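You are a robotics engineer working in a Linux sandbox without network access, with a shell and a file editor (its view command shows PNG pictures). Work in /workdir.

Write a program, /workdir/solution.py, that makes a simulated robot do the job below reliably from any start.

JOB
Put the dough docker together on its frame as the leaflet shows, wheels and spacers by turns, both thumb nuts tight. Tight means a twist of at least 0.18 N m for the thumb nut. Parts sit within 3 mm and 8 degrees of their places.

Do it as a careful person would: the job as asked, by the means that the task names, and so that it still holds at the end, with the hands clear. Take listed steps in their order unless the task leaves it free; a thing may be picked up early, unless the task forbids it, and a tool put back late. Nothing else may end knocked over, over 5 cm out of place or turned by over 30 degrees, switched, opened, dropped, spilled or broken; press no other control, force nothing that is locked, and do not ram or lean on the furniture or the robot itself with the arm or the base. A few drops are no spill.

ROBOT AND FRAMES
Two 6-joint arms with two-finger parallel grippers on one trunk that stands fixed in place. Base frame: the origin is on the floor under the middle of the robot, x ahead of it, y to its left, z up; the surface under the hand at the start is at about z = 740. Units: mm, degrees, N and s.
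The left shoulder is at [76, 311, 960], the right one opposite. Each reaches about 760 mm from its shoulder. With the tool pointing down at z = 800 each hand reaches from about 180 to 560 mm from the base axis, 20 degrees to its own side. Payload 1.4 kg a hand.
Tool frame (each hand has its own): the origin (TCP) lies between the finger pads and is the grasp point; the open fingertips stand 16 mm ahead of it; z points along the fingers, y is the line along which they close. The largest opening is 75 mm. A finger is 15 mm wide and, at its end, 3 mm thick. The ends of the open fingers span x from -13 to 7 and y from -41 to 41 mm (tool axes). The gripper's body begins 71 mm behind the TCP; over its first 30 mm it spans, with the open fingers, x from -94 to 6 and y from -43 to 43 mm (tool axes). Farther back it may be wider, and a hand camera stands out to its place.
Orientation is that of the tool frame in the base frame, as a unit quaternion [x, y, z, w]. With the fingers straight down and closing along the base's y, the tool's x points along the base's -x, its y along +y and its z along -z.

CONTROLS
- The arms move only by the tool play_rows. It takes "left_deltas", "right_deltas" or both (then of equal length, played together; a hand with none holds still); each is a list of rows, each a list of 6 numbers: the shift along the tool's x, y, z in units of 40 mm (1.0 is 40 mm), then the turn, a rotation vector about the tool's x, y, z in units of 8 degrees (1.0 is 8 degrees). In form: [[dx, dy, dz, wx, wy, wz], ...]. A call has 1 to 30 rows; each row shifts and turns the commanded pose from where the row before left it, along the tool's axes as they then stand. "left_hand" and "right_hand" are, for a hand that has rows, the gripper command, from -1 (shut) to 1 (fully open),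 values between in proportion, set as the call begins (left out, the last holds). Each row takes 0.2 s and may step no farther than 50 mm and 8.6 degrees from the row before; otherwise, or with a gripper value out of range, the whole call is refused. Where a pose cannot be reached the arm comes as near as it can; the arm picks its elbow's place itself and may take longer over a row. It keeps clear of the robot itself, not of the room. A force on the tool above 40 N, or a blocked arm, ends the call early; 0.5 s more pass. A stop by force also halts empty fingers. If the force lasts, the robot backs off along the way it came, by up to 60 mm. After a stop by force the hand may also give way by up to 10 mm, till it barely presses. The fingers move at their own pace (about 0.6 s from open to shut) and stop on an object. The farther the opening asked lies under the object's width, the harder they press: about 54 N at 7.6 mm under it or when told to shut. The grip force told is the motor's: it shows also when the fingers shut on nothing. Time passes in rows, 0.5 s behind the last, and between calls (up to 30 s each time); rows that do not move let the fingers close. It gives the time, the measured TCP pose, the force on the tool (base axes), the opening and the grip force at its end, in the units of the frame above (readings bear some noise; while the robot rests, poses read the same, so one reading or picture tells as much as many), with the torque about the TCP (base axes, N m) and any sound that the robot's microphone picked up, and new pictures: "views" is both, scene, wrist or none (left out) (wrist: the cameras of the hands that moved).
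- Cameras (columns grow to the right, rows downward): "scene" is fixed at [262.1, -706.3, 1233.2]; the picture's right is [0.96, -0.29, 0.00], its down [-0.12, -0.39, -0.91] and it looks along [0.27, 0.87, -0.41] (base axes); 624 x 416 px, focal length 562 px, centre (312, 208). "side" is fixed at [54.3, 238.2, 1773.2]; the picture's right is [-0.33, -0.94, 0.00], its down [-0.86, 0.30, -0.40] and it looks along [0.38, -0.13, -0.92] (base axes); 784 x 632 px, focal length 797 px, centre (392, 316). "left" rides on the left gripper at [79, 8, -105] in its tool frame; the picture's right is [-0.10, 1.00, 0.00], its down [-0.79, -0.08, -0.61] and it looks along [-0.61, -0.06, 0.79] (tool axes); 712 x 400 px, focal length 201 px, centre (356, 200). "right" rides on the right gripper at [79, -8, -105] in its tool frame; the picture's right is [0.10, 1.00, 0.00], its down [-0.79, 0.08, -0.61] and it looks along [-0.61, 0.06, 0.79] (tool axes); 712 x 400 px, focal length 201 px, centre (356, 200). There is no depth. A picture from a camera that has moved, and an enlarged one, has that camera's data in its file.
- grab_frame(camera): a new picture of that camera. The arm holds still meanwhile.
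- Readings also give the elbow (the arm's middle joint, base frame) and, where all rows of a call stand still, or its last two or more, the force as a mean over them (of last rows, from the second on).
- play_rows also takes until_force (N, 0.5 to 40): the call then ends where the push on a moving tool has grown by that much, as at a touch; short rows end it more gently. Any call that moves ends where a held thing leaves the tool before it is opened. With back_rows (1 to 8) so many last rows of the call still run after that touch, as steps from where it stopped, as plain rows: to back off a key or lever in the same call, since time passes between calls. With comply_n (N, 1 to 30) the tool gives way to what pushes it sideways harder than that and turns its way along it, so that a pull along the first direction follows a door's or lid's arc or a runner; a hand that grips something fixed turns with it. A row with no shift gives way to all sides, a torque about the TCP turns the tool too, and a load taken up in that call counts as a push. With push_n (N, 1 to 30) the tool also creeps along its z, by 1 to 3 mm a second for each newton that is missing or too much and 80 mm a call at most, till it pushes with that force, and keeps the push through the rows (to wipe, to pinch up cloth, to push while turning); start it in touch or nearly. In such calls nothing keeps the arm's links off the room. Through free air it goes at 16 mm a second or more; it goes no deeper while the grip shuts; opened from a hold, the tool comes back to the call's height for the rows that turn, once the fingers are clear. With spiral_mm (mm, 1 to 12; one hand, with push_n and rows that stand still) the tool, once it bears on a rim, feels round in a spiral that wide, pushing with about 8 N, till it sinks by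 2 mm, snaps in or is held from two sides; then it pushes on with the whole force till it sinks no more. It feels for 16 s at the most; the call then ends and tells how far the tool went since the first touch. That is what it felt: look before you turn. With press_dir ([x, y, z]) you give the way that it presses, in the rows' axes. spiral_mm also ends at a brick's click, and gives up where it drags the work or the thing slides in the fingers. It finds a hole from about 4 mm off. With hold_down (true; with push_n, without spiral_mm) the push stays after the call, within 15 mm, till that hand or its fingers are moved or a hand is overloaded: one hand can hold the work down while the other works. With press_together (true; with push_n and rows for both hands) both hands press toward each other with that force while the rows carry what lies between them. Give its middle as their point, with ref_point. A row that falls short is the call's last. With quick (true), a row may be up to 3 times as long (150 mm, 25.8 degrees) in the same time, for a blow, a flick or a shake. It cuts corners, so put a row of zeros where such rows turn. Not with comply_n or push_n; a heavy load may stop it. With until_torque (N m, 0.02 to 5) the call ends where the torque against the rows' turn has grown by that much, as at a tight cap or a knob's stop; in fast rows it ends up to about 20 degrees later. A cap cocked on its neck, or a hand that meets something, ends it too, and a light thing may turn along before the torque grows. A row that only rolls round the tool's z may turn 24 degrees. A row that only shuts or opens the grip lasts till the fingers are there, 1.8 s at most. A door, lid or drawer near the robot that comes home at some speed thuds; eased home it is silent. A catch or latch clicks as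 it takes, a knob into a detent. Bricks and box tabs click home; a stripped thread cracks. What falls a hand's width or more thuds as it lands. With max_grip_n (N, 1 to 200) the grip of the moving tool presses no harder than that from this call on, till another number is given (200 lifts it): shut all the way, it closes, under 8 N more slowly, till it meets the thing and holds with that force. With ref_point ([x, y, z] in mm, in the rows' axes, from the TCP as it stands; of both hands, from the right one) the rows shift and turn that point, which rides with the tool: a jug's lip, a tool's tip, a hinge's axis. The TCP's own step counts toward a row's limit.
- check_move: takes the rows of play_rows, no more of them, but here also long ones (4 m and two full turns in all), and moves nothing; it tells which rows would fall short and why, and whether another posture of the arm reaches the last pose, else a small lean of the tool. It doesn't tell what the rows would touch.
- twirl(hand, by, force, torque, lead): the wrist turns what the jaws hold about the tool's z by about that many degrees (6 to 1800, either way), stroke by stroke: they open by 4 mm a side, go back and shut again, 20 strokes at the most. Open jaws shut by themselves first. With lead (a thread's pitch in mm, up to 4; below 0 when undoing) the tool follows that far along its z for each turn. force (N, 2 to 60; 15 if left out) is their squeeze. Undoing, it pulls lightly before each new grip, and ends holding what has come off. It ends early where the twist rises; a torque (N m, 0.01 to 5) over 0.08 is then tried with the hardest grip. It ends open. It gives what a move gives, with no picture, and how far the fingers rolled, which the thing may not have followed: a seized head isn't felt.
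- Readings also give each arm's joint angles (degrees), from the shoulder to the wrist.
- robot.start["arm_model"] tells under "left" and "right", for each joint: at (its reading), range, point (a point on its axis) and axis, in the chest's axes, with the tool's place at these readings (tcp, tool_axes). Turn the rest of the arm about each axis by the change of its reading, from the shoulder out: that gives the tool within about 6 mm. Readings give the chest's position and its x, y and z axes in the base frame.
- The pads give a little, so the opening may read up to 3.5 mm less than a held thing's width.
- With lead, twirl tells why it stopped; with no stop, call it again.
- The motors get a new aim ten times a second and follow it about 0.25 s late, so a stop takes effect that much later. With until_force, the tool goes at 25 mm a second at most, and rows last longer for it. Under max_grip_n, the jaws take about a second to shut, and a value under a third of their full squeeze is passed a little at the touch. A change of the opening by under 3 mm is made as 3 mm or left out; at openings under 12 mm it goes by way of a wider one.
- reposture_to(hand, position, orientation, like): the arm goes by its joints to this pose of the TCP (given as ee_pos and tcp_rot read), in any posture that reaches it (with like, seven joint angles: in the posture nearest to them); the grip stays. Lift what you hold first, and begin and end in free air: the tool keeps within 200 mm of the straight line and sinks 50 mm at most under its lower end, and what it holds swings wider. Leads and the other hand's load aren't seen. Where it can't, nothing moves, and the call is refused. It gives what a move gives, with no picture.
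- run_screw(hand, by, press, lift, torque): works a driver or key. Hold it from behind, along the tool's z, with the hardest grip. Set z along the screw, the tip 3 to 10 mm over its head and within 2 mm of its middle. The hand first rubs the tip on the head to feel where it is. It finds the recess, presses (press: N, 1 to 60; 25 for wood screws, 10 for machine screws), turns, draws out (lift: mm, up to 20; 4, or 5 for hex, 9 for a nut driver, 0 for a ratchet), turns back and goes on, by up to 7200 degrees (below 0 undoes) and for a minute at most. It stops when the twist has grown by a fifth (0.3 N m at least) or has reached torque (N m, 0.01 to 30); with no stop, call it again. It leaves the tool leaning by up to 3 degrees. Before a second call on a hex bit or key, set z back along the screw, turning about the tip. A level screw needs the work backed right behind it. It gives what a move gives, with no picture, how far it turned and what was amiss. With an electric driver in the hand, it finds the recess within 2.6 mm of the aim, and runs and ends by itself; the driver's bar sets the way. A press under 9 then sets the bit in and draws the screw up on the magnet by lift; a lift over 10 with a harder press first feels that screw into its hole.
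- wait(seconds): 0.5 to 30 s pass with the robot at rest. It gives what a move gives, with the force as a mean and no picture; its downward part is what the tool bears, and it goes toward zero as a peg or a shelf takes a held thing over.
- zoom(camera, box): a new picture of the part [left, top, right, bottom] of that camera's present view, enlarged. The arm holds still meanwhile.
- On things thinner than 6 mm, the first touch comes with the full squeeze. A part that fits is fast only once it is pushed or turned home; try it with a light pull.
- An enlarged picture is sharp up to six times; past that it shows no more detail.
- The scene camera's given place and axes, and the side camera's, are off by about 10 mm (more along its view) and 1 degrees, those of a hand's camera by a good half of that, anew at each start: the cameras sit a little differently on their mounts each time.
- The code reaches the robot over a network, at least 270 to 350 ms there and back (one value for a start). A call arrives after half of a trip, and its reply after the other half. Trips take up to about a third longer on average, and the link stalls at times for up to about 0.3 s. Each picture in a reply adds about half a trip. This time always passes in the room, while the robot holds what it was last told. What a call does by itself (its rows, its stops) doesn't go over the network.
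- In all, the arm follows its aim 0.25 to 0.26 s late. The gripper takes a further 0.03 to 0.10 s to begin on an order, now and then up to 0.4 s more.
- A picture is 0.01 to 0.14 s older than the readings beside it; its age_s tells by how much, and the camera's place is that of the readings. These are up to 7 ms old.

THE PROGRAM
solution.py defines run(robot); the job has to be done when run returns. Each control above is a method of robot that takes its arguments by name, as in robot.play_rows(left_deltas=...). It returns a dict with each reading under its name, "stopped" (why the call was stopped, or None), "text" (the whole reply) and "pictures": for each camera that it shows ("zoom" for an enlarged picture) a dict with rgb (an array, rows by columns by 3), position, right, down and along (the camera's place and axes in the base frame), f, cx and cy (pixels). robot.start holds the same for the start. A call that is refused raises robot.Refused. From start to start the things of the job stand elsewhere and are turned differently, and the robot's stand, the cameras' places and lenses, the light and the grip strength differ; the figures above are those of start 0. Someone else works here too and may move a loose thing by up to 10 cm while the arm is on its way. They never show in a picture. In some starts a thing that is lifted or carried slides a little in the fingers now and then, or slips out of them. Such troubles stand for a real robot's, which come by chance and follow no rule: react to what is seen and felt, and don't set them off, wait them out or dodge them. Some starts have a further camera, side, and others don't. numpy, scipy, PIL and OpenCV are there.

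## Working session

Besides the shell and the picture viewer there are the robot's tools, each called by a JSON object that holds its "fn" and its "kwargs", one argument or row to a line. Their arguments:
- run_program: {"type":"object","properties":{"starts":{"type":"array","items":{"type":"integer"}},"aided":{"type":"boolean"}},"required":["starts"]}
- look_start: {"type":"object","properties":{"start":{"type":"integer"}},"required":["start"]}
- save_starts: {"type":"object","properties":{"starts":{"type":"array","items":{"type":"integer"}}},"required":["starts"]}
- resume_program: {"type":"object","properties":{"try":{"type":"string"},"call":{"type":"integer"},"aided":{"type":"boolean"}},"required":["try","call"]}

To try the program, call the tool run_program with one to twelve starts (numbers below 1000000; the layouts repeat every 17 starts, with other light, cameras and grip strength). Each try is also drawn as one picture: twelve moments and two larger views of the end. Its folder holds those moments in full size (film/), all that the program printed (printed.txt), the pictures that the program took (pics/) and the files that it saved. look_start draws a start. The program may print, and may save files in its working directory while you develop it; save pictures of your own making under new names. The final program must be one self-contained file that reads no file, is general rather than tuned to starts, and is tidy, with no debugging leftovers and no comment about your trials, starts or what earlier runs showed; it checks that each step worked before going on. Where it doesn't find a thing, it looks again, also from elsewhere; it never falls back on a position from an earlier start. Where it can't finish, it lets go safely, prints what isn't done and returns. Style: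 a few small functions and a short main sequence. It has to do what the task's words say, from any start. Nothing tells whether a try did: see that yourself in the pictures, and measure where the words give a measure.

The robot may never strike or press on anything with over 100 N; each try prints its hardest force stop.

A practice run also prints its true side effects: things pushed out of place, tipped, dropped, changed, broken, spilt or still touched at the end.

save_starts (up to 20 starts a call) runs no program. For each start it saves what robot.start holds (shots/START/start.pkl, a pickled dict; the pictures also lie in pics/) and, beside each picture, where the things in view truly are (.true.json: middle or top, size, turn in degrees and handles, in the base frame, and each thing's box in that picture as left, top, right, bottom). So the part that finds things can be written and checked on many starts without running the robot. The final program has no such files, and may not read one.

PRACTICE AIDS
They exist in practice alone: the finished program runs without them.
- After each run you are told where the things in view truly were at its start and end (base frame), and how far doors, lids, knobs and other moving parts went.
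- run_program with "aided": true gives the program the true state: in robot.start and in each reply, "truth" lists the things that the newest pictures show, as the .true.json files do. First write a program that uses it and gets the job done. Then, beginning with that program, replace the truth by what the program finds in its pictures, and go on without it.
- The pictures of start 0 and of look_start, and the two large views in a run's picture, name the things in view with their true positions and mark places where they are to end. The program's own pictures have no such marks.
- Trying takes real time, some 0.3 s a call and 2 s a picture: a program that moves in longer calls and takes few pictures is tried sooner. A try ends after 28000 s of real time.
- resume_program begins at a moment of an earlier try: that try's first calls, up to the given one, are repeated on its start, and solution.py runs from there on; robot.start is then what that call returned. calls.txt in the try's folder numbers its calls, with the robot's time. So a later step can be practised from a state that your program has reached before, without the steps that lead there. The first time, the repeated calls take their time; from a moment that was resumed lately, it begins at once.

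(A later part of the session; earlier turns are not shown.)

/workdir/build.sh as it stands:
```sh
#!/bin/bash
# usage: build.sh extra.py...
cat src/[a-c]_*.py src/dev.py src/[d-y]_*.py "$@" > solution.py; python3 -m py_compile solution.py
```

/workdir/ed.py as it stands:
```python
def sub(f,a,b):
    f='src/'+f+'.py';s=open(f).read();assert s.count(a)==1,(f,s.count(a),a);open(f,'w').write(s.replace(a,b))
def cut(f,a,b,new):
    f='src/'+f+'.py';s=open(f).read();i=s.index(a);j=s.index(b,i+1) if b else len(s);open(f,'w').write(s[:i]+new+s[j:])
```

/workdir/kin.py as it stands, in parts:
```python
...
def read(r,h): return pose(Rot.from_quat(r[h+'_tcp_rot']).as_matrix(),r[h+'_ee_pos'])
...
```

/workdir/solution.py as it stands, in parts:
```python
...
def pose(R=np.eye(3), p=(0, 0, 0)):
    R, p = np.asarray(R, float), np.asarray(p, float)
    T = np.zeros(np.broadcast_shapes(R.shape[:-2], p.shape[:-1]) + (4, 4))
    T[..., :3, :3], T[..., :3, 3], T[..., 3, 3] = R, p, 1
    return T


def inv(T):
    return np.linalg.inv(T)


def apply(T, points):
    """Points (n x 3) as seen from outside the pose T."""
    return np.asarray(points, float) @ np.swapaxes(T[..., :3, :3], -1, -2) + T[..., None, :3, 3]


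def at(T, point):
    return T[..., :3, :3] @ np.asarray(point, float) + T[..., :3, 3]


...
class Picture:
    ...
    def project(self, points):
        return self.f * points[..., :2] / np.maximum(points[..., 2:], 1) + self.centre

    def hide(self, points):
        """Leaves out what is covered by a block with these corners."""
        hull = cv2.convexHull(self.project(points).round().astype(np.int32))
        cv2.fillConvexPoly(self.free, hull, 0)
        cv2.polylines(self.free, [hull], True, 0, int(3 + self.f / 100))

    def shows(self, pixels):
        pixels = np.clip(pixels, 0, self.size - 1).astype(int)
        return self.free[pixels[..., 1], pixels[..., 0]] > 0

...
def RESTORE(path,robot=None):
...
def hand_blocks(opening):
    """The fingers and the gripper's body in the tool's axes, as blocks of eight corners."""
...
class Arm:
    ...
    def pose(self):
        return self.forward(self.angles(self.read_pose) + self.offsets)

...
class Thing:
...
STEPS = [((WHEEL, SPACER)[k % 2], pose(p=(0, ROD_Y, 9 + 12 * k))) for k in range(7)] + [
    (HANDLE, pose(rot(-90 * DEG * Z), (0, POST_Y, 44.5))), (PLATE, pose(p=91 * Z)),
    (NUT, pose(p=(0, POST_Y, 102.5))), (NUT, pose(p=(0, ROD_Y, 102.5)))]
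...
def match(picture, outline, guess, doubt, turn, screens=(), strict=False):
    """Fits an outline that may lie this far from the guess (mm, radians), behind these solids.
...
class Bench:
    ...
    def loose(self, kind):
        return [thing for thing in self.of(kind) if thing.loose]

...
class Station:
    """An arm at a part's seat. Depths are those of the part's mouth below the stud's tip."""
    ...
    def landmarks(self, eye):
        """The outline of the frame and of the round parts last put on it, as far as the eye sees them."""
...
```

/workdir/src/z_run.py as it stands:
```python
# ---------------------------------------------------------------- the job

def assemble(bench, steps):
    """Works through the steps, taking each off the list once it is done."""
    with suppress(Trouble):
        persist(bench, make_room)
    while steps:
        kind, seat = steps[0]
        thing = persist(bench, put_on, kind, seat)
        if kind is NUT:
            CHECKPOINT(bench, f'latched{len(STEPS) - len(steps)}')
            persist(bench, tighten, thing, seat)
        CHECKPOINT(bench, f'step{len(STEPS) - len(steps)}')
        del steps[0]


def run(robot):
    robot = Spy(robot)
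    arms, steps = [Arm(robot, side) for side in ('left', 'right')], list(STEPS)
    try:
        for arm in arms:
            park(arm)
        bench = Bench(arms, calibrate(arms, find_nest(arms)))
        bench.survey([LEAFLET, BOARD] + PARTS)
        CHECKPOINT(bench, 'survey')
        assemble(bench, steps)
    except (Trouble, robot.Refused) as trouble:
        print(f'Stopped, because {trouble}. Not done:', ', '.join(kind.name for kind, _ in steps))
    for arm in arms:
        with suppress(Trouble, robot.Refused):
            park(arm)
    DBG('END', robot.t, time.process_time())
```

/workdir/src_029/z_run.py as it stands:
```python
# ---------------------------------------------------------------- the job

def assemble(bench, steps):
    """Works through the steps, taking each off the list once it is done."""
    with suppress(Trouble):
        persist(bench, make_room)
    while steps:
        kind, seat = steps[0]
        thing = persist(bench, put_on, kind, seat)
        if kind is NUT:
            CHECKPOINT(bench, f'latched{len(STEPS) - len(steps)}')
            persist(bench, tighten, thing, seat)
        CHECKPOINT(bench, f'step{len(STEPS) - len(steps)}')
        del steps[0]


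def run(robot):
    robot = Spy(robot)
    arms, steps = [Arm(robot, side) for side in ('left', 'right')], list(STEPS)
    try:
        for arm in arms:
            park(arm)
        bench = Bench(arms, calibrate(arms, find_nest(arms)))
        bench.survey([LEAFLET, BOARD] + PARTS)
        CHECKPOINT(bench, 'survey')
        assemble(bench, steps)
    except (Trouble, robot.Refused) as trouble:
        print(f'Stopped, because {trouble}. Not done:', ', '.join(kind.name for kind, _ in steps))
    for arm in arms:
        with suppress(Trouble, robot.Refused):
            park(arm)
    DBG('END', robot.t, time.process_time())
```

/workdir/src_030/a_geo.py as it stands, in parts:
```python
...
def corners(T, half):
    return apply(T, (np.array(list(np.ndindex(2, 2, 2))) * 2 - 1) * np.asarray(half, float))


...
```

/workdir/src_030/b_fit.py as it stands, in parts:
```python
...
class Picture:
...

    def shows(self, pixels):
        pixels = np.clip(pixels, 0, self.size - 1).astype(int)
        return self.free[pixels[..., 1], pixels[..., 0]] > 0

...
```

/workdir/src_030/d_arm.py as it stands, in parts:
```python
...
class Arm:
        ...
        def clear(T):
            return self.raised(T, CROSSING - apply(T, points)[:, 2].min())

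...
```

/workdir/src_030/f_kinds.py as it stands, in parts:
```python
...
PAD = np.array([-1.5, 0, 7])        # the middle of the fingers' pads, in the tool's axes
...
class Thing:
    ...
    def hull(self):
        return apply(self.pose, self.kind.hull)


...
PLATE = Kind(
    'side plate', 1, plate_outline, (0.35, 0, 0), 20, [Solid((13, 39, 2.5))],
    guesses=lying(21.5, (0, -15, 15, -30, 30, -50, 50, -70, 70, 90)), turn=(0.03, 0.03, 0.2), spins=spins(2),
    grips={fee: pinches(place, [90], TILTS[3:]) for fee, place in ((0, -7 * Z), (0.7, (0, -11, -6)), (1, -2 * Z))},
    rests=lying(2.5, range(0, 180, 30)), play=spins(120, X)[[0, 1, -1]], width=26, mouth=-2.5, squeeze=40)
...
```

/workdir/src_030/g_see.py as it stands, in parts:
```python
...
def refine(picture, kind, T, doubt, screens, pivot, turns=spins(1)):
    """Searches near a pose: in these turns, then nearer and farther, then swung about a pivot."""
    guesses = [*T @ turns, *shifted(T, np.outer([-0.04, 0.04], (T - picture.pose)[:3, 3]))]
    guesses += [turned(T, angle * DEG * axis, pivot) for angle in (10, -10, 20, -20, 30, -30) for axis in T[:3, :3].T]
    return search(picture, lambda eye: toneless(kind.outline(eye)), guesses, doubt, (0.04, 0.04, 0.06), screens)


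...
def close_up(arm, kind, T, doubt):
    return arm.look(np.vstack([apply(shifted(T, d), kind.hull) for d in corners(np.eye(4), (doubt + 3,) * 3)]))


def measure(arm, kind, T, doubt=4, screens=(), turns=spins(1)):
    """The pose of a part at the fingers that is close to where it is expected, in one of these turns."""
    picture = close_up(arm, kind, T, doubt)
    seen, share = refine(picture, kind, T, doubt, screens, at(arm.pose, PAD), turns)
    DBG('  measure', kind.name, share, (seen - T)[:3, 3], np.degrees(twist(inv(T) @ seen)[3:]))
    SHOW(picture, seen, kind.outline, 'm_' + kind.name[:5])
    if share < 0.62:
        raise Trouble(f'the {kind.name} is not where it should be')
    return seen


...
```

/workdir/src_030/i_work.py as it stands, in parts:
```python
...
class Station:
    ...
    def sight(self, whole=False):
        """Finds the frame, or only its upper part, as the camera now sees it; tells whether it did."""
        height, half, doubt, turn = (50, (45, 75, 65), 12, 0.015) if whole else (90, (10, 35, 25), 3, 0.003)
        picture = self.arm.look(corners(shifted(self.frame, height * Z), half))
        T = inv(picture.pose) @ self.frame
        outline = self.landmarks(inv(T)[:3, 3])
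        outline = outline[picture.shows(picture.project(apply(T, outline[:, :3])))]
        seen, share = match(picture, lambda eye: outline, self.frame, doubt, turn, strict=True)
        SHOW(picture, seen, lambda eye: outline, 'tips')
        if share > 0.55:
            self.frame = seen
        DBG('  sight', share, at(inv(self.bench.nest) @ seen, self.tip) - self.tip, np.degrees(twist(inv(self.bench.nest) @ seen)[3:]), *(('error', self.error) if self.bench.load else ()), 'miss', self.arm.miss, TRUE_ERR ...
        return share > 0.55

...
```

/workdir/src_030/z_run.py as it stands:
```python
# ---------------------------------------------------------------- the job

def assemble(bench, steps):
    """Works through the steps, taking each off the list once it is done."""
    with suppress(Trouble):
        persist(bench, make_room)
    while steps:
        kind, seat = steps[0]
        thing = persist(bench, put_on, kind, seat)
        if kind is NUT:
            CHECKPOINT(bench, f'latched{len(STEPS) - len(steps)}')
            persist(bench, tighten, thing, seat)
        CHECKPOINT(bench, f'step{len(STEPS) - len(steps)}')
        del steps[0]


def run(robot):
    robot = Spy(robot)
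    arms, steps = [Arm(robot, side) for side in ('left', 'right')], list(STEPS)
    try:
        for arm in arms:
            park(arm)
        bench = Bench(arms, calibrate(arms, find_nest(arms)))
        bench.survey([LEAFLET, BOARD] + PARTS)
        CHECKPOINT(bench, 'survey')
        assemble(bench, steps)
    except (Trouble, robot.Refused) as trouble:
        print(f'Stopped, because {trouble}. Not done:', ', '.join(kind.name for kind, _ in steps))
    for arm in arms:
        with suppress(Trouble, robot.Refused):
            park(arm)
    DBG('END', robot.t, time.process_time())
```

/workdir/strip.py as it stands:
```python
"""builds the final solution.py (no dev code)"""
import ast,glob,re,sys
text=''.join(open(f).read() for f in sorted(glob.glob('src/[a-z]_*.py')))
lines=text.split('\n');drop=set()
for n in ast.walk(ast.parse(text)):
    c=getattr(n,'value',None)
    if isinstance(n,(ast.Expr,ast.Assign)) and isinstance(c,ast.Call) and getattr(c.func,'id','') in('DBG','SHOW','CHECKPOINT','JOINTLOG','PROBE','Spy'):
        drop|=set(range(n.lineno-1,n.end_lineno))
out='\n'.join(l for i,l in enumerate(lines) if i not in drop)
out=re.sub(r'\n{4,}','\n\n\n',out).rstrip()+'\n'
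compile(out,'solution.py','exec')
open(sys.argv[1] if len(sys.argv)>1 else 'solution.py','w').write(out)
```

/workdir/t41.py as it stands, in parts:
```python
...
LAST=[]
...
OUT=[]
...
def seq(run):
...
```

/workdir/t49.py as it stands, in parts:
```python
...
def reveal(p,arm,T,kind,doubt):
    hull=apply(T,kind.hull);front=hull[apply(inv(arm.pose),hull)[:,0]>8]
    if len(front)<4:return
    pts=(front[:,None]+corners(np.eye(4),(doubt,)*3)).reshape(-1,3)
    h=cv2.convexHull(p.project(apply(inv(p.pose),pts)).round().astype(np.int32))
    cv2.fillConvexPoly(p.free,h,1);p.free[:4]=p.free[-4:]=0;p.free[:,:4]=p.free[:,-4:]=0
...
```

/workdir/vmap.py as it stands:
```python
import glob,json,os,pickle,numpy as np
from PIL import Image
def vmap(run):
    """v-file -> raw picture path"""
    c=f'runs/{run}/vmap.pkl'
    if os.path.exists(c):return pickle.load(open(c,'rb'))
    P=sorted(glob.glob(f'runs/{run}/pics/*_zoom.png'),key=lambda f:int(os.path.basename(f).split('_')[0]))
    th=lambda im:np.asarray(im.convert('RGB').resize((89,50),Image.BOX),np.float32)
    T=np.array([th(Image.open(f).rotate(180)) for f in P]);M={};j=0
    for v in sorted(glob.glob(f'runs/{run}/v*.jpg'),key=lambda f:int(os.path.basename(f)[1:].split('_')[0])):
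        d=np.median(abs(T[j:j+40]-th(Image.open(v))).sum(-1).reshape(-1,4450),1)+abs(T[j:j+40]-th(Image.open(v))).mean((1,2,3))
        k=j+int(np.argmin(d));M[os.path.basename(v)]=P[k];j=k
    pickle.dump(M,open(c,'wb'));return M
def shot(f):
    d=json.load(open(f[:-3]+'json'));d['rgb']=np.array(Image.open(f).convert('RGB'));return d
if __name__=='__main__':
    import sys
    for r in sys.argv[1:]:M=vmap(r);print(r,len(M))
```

View /workdir/a.png

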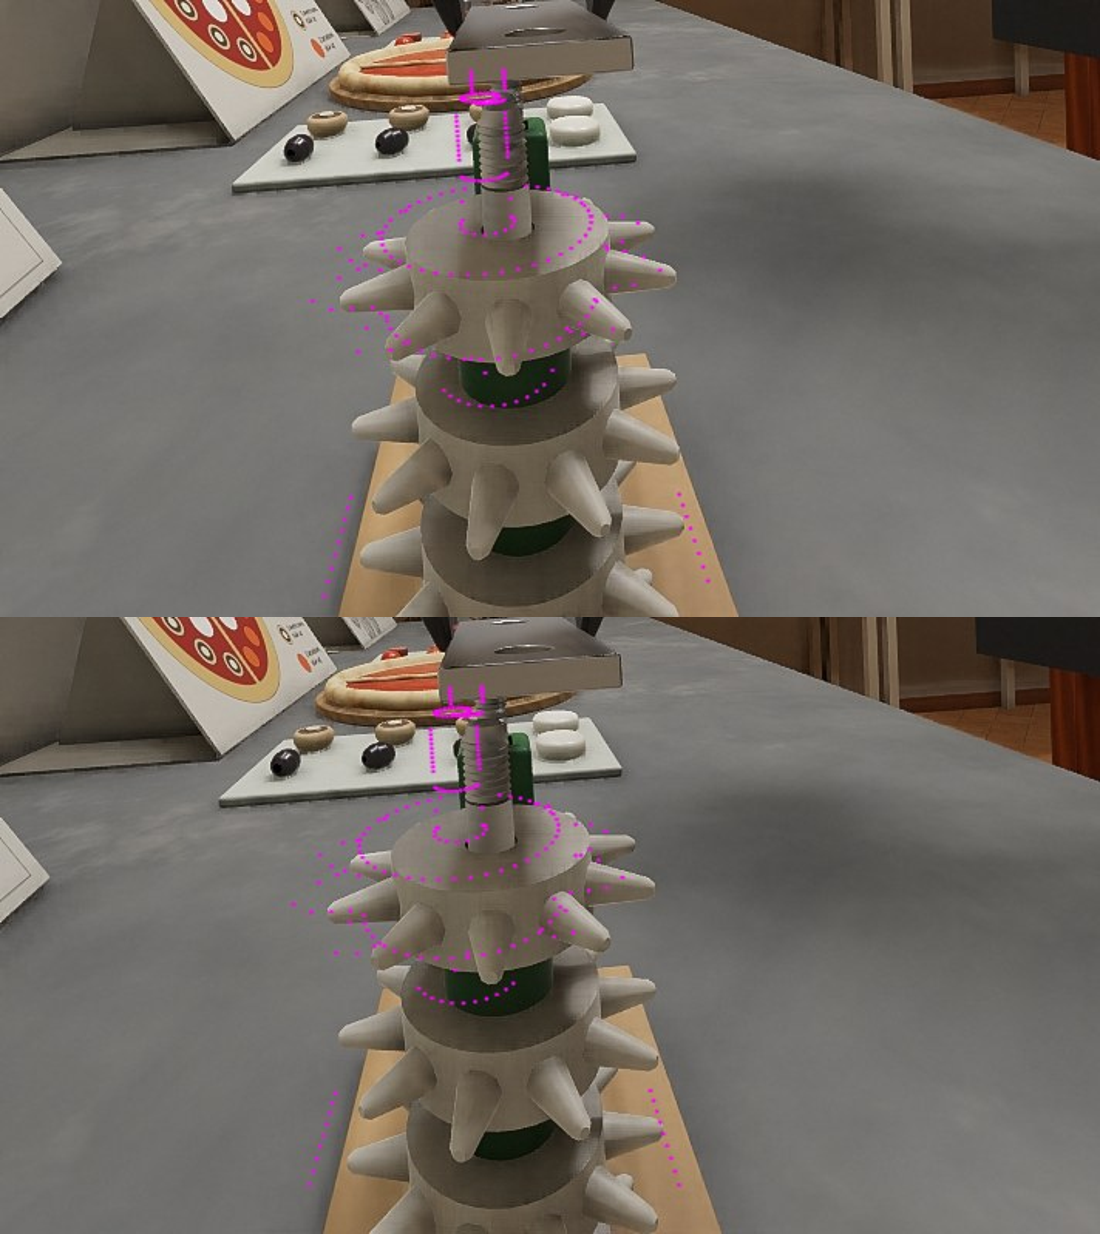

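```bash
cd /workdir && cat > t50.py <<'E'
exec(open('solution.py').read())
from vmap import *
import sys,re
def DBG(*a):pass
def SHOW(*a):pass
for run in sorted(sum((glob.glob('runs/'+a) for a in sys.argv[1:]),[])):
    run=run[5:];M=vmap(run);V=[v for v in M if 'tips' in v]
    L=open(f'runs/{run}/log.txt').read().split('\n');j=0;step=-1;fresh=False
    for l in L:
        if l.startswith('CHECKPOINT step'):step=int(l.split()[1][4:])
        if l.startswith('plan ') and 'INF' not in l and 'aside' not in l:side=l.split()[2]
        if 'descent cost' in l:fresh=True
        if l.startswith('  sight'):
            if fresh and step in(5,6,7,8):
                b=RESTORE(f'runs/{run}/cp_step{step}.pkl');arm=b.arms[side=='r'];kind,seat=STEPS[step+1]
                p=Picture(shot(M[V[j]]));arm.read_pose=p.read_pose@inv(arm.nominal_mount);p.pose=arm.camera;arm.opening=kind.width-1
                for piece in hand_blocks(arm.opening):p.hide(apply(inv(arm.mount),piece))
                th=b.loose(kind)[0] if b.loose(kind) else Thing(kind,np.eye(4));s=Station(b,arm,th,seat)
                class Ld:pose=s.pose(-12)
                b.load=Ld
                T=inv(p.pose)@s.frame;o=s.landmarks(inv(T)[:3,3]);o=o[p.shows(p.project(apply(T,o[:,:3])))]
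                R=[match(p,lambda eye:o,s.frame,d,0.015,strict=True) for d in (12,7,4)]
                print(run,kind.name[:5],side,'old',l.split()[1],*['%.2f %s'%(sh,at(inv(b.nest)@T,s.tip)-s.tip) for T,sh in R],sep='  ')
            fresh=False;j+=1
E
python3 t50.py '030_*' 2>&1 | cut -c1-170
```

```text
030_start51  wheel  l  old  0.84  0.84 [ 0.71  0.73 -0.32]  0.84 [ 0.71  0.73 -0.31]  0.83 [ 0.7   0.75 -0.31]
030_start51  handl  l  old  0.86  0.86 [-2.   -2.43 -1.89]  0.86 [-2.01 -2.43 -1.88]  0.85 [-2.05 -2.43 -1.85]
030_start51  side   l  old  0.84  0.84 [ 0.55 -0.03  1.76]  0.84 [ 0.55 -0.11  1.7 ]  0.85 [ 0.5  -0.5   1.34]
030_start51  thumb  l  old  0.79  0.79 [ 0.48 -0.89 -0.45]  0.79 [ 0.47 -0.89 -0.44]  0.79 [ 0.48 -0.89 -0.45]
030_start53  wheel  r  old  0.91  0.91 [ 0.64 -0.17 -0.05]  0.91 [ 0.64 -0.17 -0.04]  0.92 [ 0.64 -0.17 -0.04]
030_start53  handl  l  old  0.78  0.78 [-2.29 -2.56  0.08]  0.78 [-2.29 -2.56  0.08]  0.78 [-2.29 -2.56  0.09]
030_start53  side   l  old  0.84  0.85 [ 0.15 -1.31  1.  ]  0.85 [ 0.15 -1.31  1.  ]  0.85 [ 0.15 -1.31  1.  ]
030_start53  thumb  l  old  0.94  0.94 [-0.06 -1.25  1.06]  0.94 [-0.06 -1.25  1.06]  0.94 [-0.06 -1.25  1.06]
030_start55  wheel  r  old  0.93  0.93 [ 2.99 -3.09  0.84]  0.93 [ 2.99 -3.09  0.84]  0.93 [ 2.99 -3.09  0.84]
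030_start55  handl  l  old  0.80  0.81 [-9.48  0.79 -1.8 ]  0.81 [-9.44  0.75 -1.85]  0.29 [-0.71  0.09 -1.33]
030_start55  side   l  old  0.42  0.68 [ 4.65 -1.99  2.12]  0.66 [ 4.68 -1.34  2.47]  0.77 [ 4.43 -3.78  0.89]
030_start55  side   l  old  0.42  0.76 [ 6.47 -4.96  0.95]  0.69 [ 6.66 -2.92  2.26]  0.73 [ 6.46 -4.98  0.83]
030_start55  side   r  old  0.82  0.82 [4.36 0.17 2.99]  0.82 [4.36 0.18 2.99]  0.81 [4.36 0.19 2.98]
030_start55  thumb  r  old  0.90  0.90 [ 1.71 -1.78 -0.09]  0.90 [ 1.72 -1.77 -0.1 ]  0.90 [ 1.72 -1.77 -0.1 ]
030_start56  wheel  r  old  0.84  0.84 [1.05 0.58 0.7 ]  0.84 [1.05 0.58 0.7 ]  0.84 [1.05 0.58 0.7 ]
030_start56  handl  l  old  0.71  0.71 [-3.45 -0.29  1.62]  0.75 [-3.24 -0.51  1.45]  0.75 [-3.23 -0.51  1.45]
030_start56  side   l  old  0.84  0.82 [ 0.7  -1.6   1.51]  0.82 [ 0.69 -1.66  1.46]  0.82 [ 0.7  -1.56  1.5 ]
030_start56  thumb  r  old  0.80  0.80 [ 3.34 -0.64 -0.6 ]  0.79 [ 3.02 -0.77 -0.1 ]  0.80 [ 1.81 -1.38  0.36]
030_start57  wheel  r  old  0.85  0.86 [ 2.29 -1.69  1.31]  0.86 [ 2.29 -1.7   1.31]  0.87 [ 2.27 -1.7   1.32]
030_start57  handl  l  old  0.81  0.81 [-1.23 -0.96 -0.11]  0.81 [-1.23 -0.96 -0.12]  0.81 [-1.22 -0.96 -0.13]
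030_start57  side   l  old  0.80  0.79 [ 1.25 -1.71 -0.17]  0.79 [ 1.25 -1.71 -0.17]  0.79 [ 1.25 -1.7  -0.17]
030_start57  thumb  r  old  0.88  0.88 [ 2.61 -2.67  0.29]  0.88 [ 2.6  -2.68  0.3 ]  0.86 [ 2.63 -2.66  0.28]
030_start60  wheel  r  old  0.90  0.90 [1.53 1.43 1.08]  0.90 [1.53 1.43 1.08]  0.90 [1.53 1.43 1.08]
030_start60  handl  l  old  0.57  0.57 [-4.88 -0.47 -3.63]  0.58 [-4.97 -0.42 -3.54]  0.74 [-4.8  -0.43 -0.37]
030_start60  side   l  old  0.79  0.78 [ 1.04 -1.34 -0.01]  0.78 [ 1.04 -1.33 -0.01]  0.77 [ 1.04 -1.31 -0.01]
030_start60  side   l  old  0.82  0.82 [ 1.65  0.44 -0.64]  0.82 [ 1.65  0.44 -0.64]  0.82 [ 1.65  0.43 -0.66]
030_start60  thumb  l  old  0.91  0.91 [0.13 0.01 0.18]  0.91 [0.14 0.01 0.18]  0.91 [0.13 0.01 0.18]
030_start61  wheel  r  old  0.91  0.90 [ 0.8  -0.65  1.37]  0.90 [ 0.8  -0.65  1.37]  0.90 [ 0.8  -0.65  1.37]
030_start61  handl  l  old  0.82  0.82 [-4.29 -1.88 -1.44]  0.79 [-4.28 -1.88 -1.46]  0.83 [-4.29 -1.88 -1.43]
030_start61  side   l  old  0.86  0.85 [-1.13 -2.62 -0.89]  0.85 [-1.13 -2.62 -0.89]  0.85 [-1.13 -2.58 -0.87]
030_start61  thumb  r  old  0.85  0.85 [ 1.62 -1.93  0.21]  0.85 [ 1.62 -1.93  0.21]  0.85 [ 1.62 -1.93  0.21]
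030_start62  wheel  r  old  0.90  0.90 [ 1.61 -0.48  0.86]  0.91 [ 1.62 -0.48  0.86]  0.91 [ 1.62 -0.48  0.86]
030_start62  handl  l  old  0.83  0.83 [-3.56 -1.95 -0.83]  0.83 [-3.55 -1.95 -0.83]  0.83 [-3.54 -1.96 -0.86]
030_start62  side   l  old  0.84  0.86 [ 3.12 -3.17  1.27]  0.86 [ 3.12 -3.17  1.28]  0.86 [ 3.12 -3.16  1.28]
030_start62  thumb  r  old  0.81  0.81 [ 2.56 -1.64 -0.02]  0.81 [ 2.55 -1.64 -0.02]  0.80 [ 2.55 -1.65 -0.02]
030_start63  wheel  r  old  0.94  0.94 [-0.28  0.14  0.75]  0.95 [-0.27  0.14  0.75]  0.95 [-0.26  0.14  0.74]
030_start63  handl  l  old  0.88  0.88 [-4.78 -2.56 -2.25]  0.88 [-4.78 -2.56 -2.25]  0.88 [-4.78 -2.56 -2.25]
030_start63  side   l  old  0.91  0.91 [-0.7  -1.95  0.3 ]  0.91 [-0.7  -1.94  0.3 ]  0.91 [-0.69 -1.93  0.31]
030_start63  thumb  l  old  0.85  0.85 [-1.13 -1.54  0.24]  0.86 [-1.13 -1.53  0.24]  0.85 [-1.13 -1.54  0.24]
030_start64  wheel  r  old  0.91  0.91 [ 1.16 -0.75  1.04]  0.91 [ 1.16 -0.75  1.04]  0.91 [ 1.16 -0.75  1.04]
030_start64  handl  l  old  0.82  0.82 [-8.38 -2.03 -2.03]  0.83 [-8.35 -2.04 -2.05]  0.18 [ 0.06 -1.7   0.66]
030_start64  side   l  old  0.90  0.89 [-1.64 -0.83 -0.91]  0.89 [-1.64 -0.83 -0.9 ]  0.90 [-1.63 -0.81 -0.9 ]
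030_start64  thumb  r  old  0.91  0.91 [ 1.79 -2.54  0.12]  0.91 [ 1.79 -2.54  0.12]  0.91 [ 1.8  -2.54  0.12]
030_start65  wheel  r  old  0.90  0.90 [ 1.91 -1.46  0.21]  0.90 [ 1.91 -1.46  0.21]  0.90 [ 1.91 -1.46  0.21]
030_start65  handl  l  old  0.82  0.82 [-4.5  -2.63 -2.11]  0.82 [-4.5  -2.63 -2.11]  0.81 [-4.51 -2.63 -2.11]
030_start65  side   l  old  0.84  0.83 [-2.71 -2.81  0.73]  0.82 [-2.71 -2.8   0.73]  0.82 [-2.71 -2.77  0.74]
030_start65  thumb  l  old  0.88  0.88 [-2.62 -2.27  0.28]  0.88 [-2.61 -2.28  0.28]  0.89 [-2.62 -2.27  0.28]
030_start66  wheel  r  old  0.88  0.88 [ 1.13 -0.84  0.28]  0.89 [ 1.14 -0.84  0.28]  0.88 [ 1.14 -0.84  0.28]
030_start66  handl  l  old  0.75  0.75 [-2.26 -2.   -3.25]  0.77 [-2.29 -1.98 -3.22]  0.76 [-2.28 -1.99 -3.23]
030_start66  side   l  old  0.80  0.81 [-1.2   0.6   1.76]  0.81 [-1.22  0.62  1.76]  0.80 [-1.23  0.59  1.75]
030_start66  thumb  r  old  0.88  0.88 [ 0.7  -0.28 -0.74]  0.88 [ 0.7  -0.28 -0.74]  0.88 [ 0.69 -0.29 -0.73]
```

```bash
cd /workdir && awk '/SEATED wheel/{f=1} f{print} /SEATED spacer/{exit}' runs/030_start64/log.txt | cut -c1-190 | head -90
```

```text
SEATED wheel t 209.10
CHECKPOINT step0 call 132 time 209.10
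plan sp@438,-19 r c2.1 t37 h-36 t 209.10
  identify spacer [438.73 -19.11] 0.99 [438.78 -24.06 747.21]
  approach [ 0.05 -4.95  1.16] 0.63 cost 0.92
  measure spacer 0.97 [-0.27 -0.18  0.25] [0.08 0.28 0.  ]
  at hold [ 0.23 -0.59  0.26]
  width 17.30
  measure spacer 0.98 [ 0.46 -0.28  0.98] [-0.28  0.08 -0.  ]
  descent cost 1.81 gap 9.00 heading 1.62
  measure spacer 0.99 [ 0.73 -0.13  0.15] [ 0.02 -0.09  0.  ]
  sight 0.82 [ 2.38 -2.81  1.27] [0.37 0.03 0.15] error [-1.29  3.51 14.87] miss [1.17 0.66 0.17] 
  sight 0.98 [ 2.47 -2.73  1.27] [ 0.29  0.08 -0.03] error [-1.41  3.4  14.87] miss [1.17 0.66 0.17] 
  measure spacer 1.00 [-0.05 -0.1   0.37] [0.09 0.03 0.  ]
  sight 0.96 [ 2.66 -3.42  1.32] [ 0.2   0.09 -0.14] error [0.44 1.57 5.73] miss [0.72 0.99 1.75] 
  measure spacer 0.99 [-0.08  0.14  0.24] [-0.07 -0.07 -0.  ]
  sight 0.95 [ 2.55 -3.17  1.12] [ 0.15  0.1  -0.27] error [ 1.22 -1.37  4.6 ] miss [ 1.08 -1.11  0.37] 
  measure spacer 1.00 [-0.82  1.33  0.44] [ 0.11 -0.19 -0.  ]
  sight 0.95 [ 1.92 -1.8   1.35] [ 0.12  0.06 -0.3 ] error [ 1.04 -0.93  4.19] miss [0.37 0.41 0.43] 
  measure spacer 1.00 [ 0.09 -0.22  0.15] [-0.02 -0.   -0.  ]
  sight 0.97 [ 1.74 -1.34  1.04] [ 0.14  0.06 -0.31] error [-0.88  0.79  4.52] miss [-1.04  1.26  0.18] 
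  peck [ 0.84 -1.52 -3.68]
  measure spacer 1.00 [-0.03 -0.07 -1.26] [ 0.08 -0.02  0.  ]
  sight 0.93 [ 2.64 -2.78  1.02] [ 0.11  0.08 -0.37] error [-0.11 -0.15 -4.93] miss [ 0.42 -0.59  0.73] 
  before [  0.11  -1.04 -11.76]
  lower 13 0 [  0.38  -0.86 -17.65] [-0.9, -1.3, 0.8]
  down 30.82 [ -0.37  -1.13 -31.67] [0.2, 0.5, -0.5]
  down 43.99 [ -0.99   0.69 -44.59] [-1.7, -2.1, 0.0]
  down 57.16 [ -0.11  -0.9  -56.87] [-0.6, 0.2, 0.2]
  down 70.33 [ -0.14  -0.66 -70.8 ] [0.7, 0.0, 0.9]
  down 83.50 [ -0.75  -0.09 -84.1 ] [0.3, 0.6, 0.8]
  sight 0.85 [ 2.07 -2.11 -1.49] [ 0.09  0.09 -0.38] miss [-0.5  -0.03 -0.16] 
  measure spacer 0.95 [ 0.43 -0.37  3.1 ] [-0.06 -0.2  -0.  ]
  found [ 0.42 -0.38  0.  ] 89.39 for 92.50 0.21
  sight 0.85 [ 1.98 -2.08 -1.69] [ 0.06  0.09 -0.4 ] miss [-0.6  -0.04 -0.27] 
  measure spacer 0.93 [ 0.61 -0.31 -5.19] [-0.01 -0.26 -0.  ]
  found [ 0.61 -0.33  0.  ] 89.28 for 84.10 0.26
  CAUGHT 84.10
  down 83.50 [ -0.1    0.77 -84.16] [3.9, 4.3, -1.6]
  sight 0.70 [ 2.02 -1.73 -2.3 ] [ 0.06  0.09 -0.42] miss [ 0.13  1.11 -0.76] 
  measure spacer 0.87 [0.86 0.04 4.07] [ 0.03 -0.3  -0.  ]
  found [0.85 0.03 0.  ] 88.42 for 92.50 0.30
  sight 0.76 [ 2.05 -1.72 -3.3 ] [ 0.05  0.11 -0.43] miss [ 0.13  1.11 -0.76] 
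  measure spacer 0.95 [ 0.99 -0.01 -3.34] [ 0.07 -0.27 -0.  ]
  found [ 1.   -0.04  0.  ] 87.49 for 84.16 0.28
  CAUGHT 84.16
  down 83.50 [ -0.45   0.22 -86.31] [-1.0, -0.8, -2.0]
  sight 0.71 [ 1.67 -1.17 -3.89] [ 0.08  0.1  -0.46] miss [-1.29  0.27 -2.41] 
  measure spacer 0.86 [ 0.8  -0.12  5.8 ] [ 0.01 -0.24 -0.  ]
  found [ 0.79 -0.12  0.  ] 86.70 for 92.50 0.24
  sight 0.76 [ 1.77 -1.19 -5.46] [ 0.09  0.12 -0.47] miss [-1.19  0.28 -2.38] 
  measure spacer 0.95 [ 0.86 -0.    1.13] [ 0.06 -0.31 -0.  ]
  found [ 0.86 -0.02  0.  ] 85.18 for 86.31 0.31
  CAUGHT 86.31
  down 83.50 [ -1.54   1.21 -84.66] [-2.1, -1.2, 0.0]
  sight 0.76 [ 0.97 -0.11 -7.36] [ 0.07  0.12 -0.49] miss [-1.37  1.04 -0.63] 
  measure spacer 0.61 [-18.13   2.49  -2.02] [-0.02 33.68  0.01]
  sight 0.79 [ 0.91 -0.14 -6.73] [ 0.09  0.11 -0.49] miss [-1.36  1.16 -0.52] 
  measure spacer 0.94 [ 0.67 -0.06  0.61] [-0.02 -0.28 -0.  ]
  found [ 0.67 -0.08  0.  ] 84.04 for 84.66 0.28
  CAUGHT 84.66
  sight 0.78 [ 1.82 -0.61 -4.73] [ 0.01  0.11 -0.47] miss [-0.72  0.61 -1.65] 
  measure spacer 0.85 [ 0.16 -0.04  6.48] [ 0.18 -0.25  0.  ]
  found [ 0.15 -0.04  0.  ] 86.02 for 92.50 0.30
  sight 0.86 [ 0.76 -0.42  0.68] [ 0.12 -0.06 -0.02] miss [1.82 1.22 1.9 ] 
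  sight 0.95 [ 0.88 -0.41  0.63] [ 0.13 -0.09 -0.07] miss [1.82 1.22 1.9 ] 
  measure spacer 0.97 [ 1.46 -0.15 -0.92] [-0.   -0.12  0.  ]
  found [ 1.46 -0.19 -0.  ] 93.42 for 92.50 0.12
SEATED spacer t 297.80
```

```bash
cd /workdir && awk '/CHECKPOINT step6/{f=1} f{print} /SEATED handle/{exit}' runs/030_start62/log.txt | cut -c1-190 | head -60
```

```text
CHECKPOINT step6 call 335 time 497.50
plan ha@561,423 l c3.8 t9 h-106 t 497.50
  identify handle [561.16 423.38] 0.94 [561.87 422.7  749.94]
  neighbour board 0.98 [ 1.12 -0.11 -0.5 ]
  approach [ 0.71 -0.68 -1.11] 2.11 cost 1.64
  measure handle 0.95 [ 0.63 -1.31 -0.36] [ 1.29 -0.04  0.31]
  at hold [ 0.1   0.95 -0.56]
  width 22.00
  measure handle 0.92 [-1.1   1.33 -4.66] [0.88 0.87 1.2 ]
TROUBLE the handle lies badly in the fingers
plan ha@561,422 l c7.2 t-16 h-105 ->320,259 y-90 T89 t 524.90
  identify handle [561.51 422.15] 0.89 [562.94 420.65 749.41]
  neighbour board 0.95 [-0.52 -1.47 -0.29]
  approach [ 1.43 -1.5   1.33] 0.92 cost 1.10
  measure handle 0.92 [-0.37 -0.29  0.15] [-0.15  0.25 -0.01]
  at hold [ 0.51 -0.31 -1.59]
  width 22.00
  measure handle 0.98 [0.27 1.52 0.25] [ 0.98  0.38 -0.24]
  measure handle 0.88 [ 0.13 -0.51  0.16] [ 0.15 -0.28 -0.33]
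plan ha@318,260 l c1.9 t7 h-68 t 570.00
  identify handle [318.8  260.76] 0.99 [318.51 260.   751.85]
  approach [-0.29 -0.76 -1.02] 2.42 cost 1.09
  measure handle 0.99 [-0.12 -0.88  0.35] [ 0.21 -0.13 -0.08]
  at hold [-0.03  0.86 -0.64]
  width 21.80
  measure handle 0.97 [ 0.61 -0.33  0.47] [-0.59 -0.15  0.29]
  descent cost 0.58 gap 1.00 heading -96.82
  measure handle 0.98 [ 0.36 -0.37  0.56] [0.24 0.02 0.08]
  sight 0.83 [-3.56 -1.95 -0.83] [-0.5   0.44 -0.18] error [ 4.56  3.64 12.82] miss [ 1.02  1.54 -4.42] 
  sight 0.76 [-2.65 -2.22 -1.57] [-0.63  0.58 -0.07] error [ 3.61  3.86 13.57] miss [ 1.02  1.54 -4.43] 
  measure handle 0.95 [0.26 0.18 0.41] [ 0.04 -0.02  0.03]
  sight 0.77 [-3.04 -2.75 -1.85] [-0.63  0.62 -0.05] error [ 0.23 -0.53  5.24] miss [-0.31 -0.93  1.1 ] 
  peck [-0.45  0.37 -7.12]
  before [ -0.53   0.82 -12.15]
  lower 13 0 [ -0.01  -0.34 -14.65] [-0.6, 0.3, -0.3]
  before [ -0.22  -0.57 -15.03]
  lower 19 0 [ -0.76   0.11 -25.5 ] [-0.8, 1.7, 2.2]
  down 39.00 [ -0.6   -0.06 -38.61] [-0.5, 2.2, -0.7]
  down 52.50 [ -0.63   0.2  -51.98] [-2.9, 3.9, 1.8]
  down 66.00 [ -1.06  -0.13 -65.85] [-0.8, 2.1, -0.5]
  down 79.50 [ -1.49   1.02 -78.42] [-0.1, 1.4, 0.4]
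  down 93.00 [ -1.02   0.78 -92.41] [-1.2, -0.1, -0.3]
  down 106.50 [  -1.25    0.19 -104.61] [0.7, 0.1, -0.6]
  sight 0.81 [-2.19 -2.01 -0.57] [-0.64  0.62 -0.05] miss [-0.5   0.47  2.11] 
  measure handle 0.99 [-1.62  0.46 -0.13] [ 0.4  -0.73  0.49]
  found [-1.61  0.49 -0.  ] 107.64 for 107.50 0.83
SEATED handle t 618.50
```

```bash
cd /workdir && python3 - <<'E'
from ed import *
sub('b_fit','''    def shows(self, pixels):''','''    def reveal(self, points):
        """Takes in what is covered by a block with these corners."""
        pixels = np.clip(self.project(points), 4, self.size - 5)
        cv2.fillConvexPoly(self.free, cv2.convexHull(pixels.round().astype(np.int32)), 1)

    def shows(self, pixels):''')
sub('g_see','''    picture = close_up(arm, kind, T, doubt)
    seen, share = refine(picture, kind, T, doubt, screens, at(arm.pose, PAD), turns)''','''    picture, hull = close_up(arm, kind, T, doubt), apply(inv(arm.pose) @ T, kind.hull)
    if kind is PLATE and len(near := hull[hull[:, 0] > 8]):     # its near end is in front of the fingers
        picture.reveal(apply(inv(arm.mount), np.vstack([near + d for d in corners(np.eye(4), (2, 2, 2))])))
    seen, share = refine(picture, kind, T, doubt, screens, at(arm.pose, PAD), turns)''')
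sub('i_work','''        height, half, doubt, turn = (50, (45, 75, 65), 12, 0.015) if whole else (90, (10, 35, 25), 3, 0.003)''',
'''        height, half, doubts, turn = (50, (45, 75, 65), (15, 11, 7, 4), 0.015) if whole else (90, (10, 35, 25), [3], 0.003)''')
sub('i_work','''        seen, share = match(picture, lambda eye: outline, self.frame, doubt, turn, strict=True)''',
'''        seen, share = max((match(picture, lambda eye: outline, self.frame, doubt, turn, strict=True)
                           for doubt in doubts), key=lambda result: result[1])''')
E
./build.sh src/z_run.py; sed -i 's/for d in (12,7,4)/for d in (15,11,7,4)/' t50.py; python3 t50.py '030_*' '029_*' 2>&1 | awk '{print}' | python3 -c "
import sys,re
for l in sys.stdin:
    m=re.findall(r'(\d\.\d\d) \[([^\]]*)\]',l)
    if not m:print(l.strip());continue
    s=[float(a) for a,_ in m];import numpy as np
    P=np.array([[float(x) for x in b.split()] for _,b in m]);k=int(np.argmax(s))
    if max(s)<0.75 or np.ptp(P[np.array(s)>max(s)-.08],axis=0).max()>1.5:print(l.strip()[:200])
"
```

```text
029_start38  side   l  old  0.51  0.44 [ 6.   -3.45  1.79]  0.43 [ 3.96 -5.02  0.95]  0.48 [ 3.77 -2.96  1.51]  0.48 [ 3.83 -2.98  1.52]
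029_start38  side   l  old  0.33  0.35 [ 4.97  3.9  -1.43]  0.34 [ 4.61  4.08 -1.34]  0.41 [ 4.38  3.6  -1.59]  0.42 [ 4.32  3.25 -1.74]
029_start38  side   r  old  0.40  0.30 [ 5.33 -8.87 -5.58]  0.34 [ 5.33 -8.2  -6.28]  0.29 [-6.73 -3.04 -2.16]  0.34 [-3.9  -2.93 -2.2 ]
029_start38  side   r  old  0.40  0.37 [ -1.87 -12.48  -7.57]  0.38 [ 4.84 -4.81 -6.59]  0.46 [ 8.21 -3.84 -5.37]  0.34 [ 4.64 -1.69 -3.22]
029_start38  side   r  old  0.37  0.29 [-0.44 -3.37 -9.74]  0.37 [-4.55 -7.94  0.57]  0.34 [-4.77 -6.28 -0.29]  0.38 [-3.06 -2.05 -2.2 ]
029_start38  side   r  old  0.46  0.46 [ 6.76 -4.57 -5.36]  0.46 [ 6.76 -4.57 -5.36]  0.44 [ 6.95 -4.58 -5.43]  0.33 [ 5.12 -3.16 -1.36]
029_start38  side   r  old  0.43  0.39 [ 7.13 -0.32 -7.39]  0.38 [ 7.19 -2.92 -6.23]  0.39 [ 7.26 -3.95 -5.77]  0.35 [ 5.6 -2.2 -2.2]
029_start38  side   r  old  0.36  0.37 [-16.87  -9.14 -10.27]  0.35 [ 8.97 -1.96 -5.83]  0.38 [ 0.98 -2.32 -6.64]  0.36 [ 1.13 -2.86 -2.64]
030_start56  thumb  r  old  0.80  0.80 [ 3.34 -0.65 -0.6 ]  0.79 [ 3.33 -0.65 -0.6 ]  0.79 [ 3.02 -0.77 -0.1 ]  0.80 [ 1.81 -1.38  0.36]
```

```bash
cd /workdir && python3 - <<'E'
from ed import *
sub('i_work','''        height, half, doubts, turn = (50, (45, 75, 65), (15, 11, 7, 4), 0.015) if whole else (90, (10, 35, 25), [3], 0.003)''',
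'''        height, half = (50, (45, 75, 65)) if whole else (90, (10, 35, 25))
        doubts, turn = ((15, 11, 7, 4), 0.015) if whole else ((3,), 0.003)''')
E
python3 strip.py && python3 lint.py; ./build.sh src/z_run.py; cat > t51.py <<'E'
# the real measure() on recorded pictures of the plate, in the hand and just let go
exec(open('t41.py').read().split("if __name__")[0])
for run in sys.argv[1:]:
    out=[]
    for b,arm,tilt,new,f,v,l in seq(run):
        p=Picture(shot(f));arm.read_pose=p.read_pose@inv(arm.nominal_mount);p.pose=arm.camera;arm.opening=25.2
        for piece in hand_blocks(25.2):p.hide(apply(inv(arm.mount),piece))
        if new:held=inv(PLATE.holds[np.argmin(abs(np.degrees(np.arcsin(-PLATE.holds[:8,2,0]))-tilt))])
        arm.look=lambda *a:p
        try:T=measure(arm,PLATE,arm.pose@held,6 if new else 4);held=inv(arm.pose)@T
        except Trouble:pass
        out.append('%.2f'%LAST[2]);OUT.clear()
    print(run,*out)
E
python3 t51.py 030_start60 030_start66 030_start53
```

```text
unknown attrs ['Refused', 'play_rows', 'start', 'x']
unused defs ['run']
unused globals ['run']
long lines []
030_start60 0.86 0.66 0.92 0.93 0.96 0.90 0.89 0.90 0.88 0.87 0.89 0.96 0.69 0.93 0.93 0.96 0.96 0.99 0.99 0.91 0.96 0.94 0.89 0.90 0.91 0.90 0.94 0.94 0.96 0.83 0.93 0.99 0.93 0.97 0.97 0.93 0.96 0.78
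030_start66 0.87 0.96 0.95 0.96 0.93 0.94 0.95 0.94 0.94 0.96 0.71
030_start53 0.86 0.97 0.90 0.94 0.94 0.91 0.89 0.93 0.93 0.94 0.94 0.72
```

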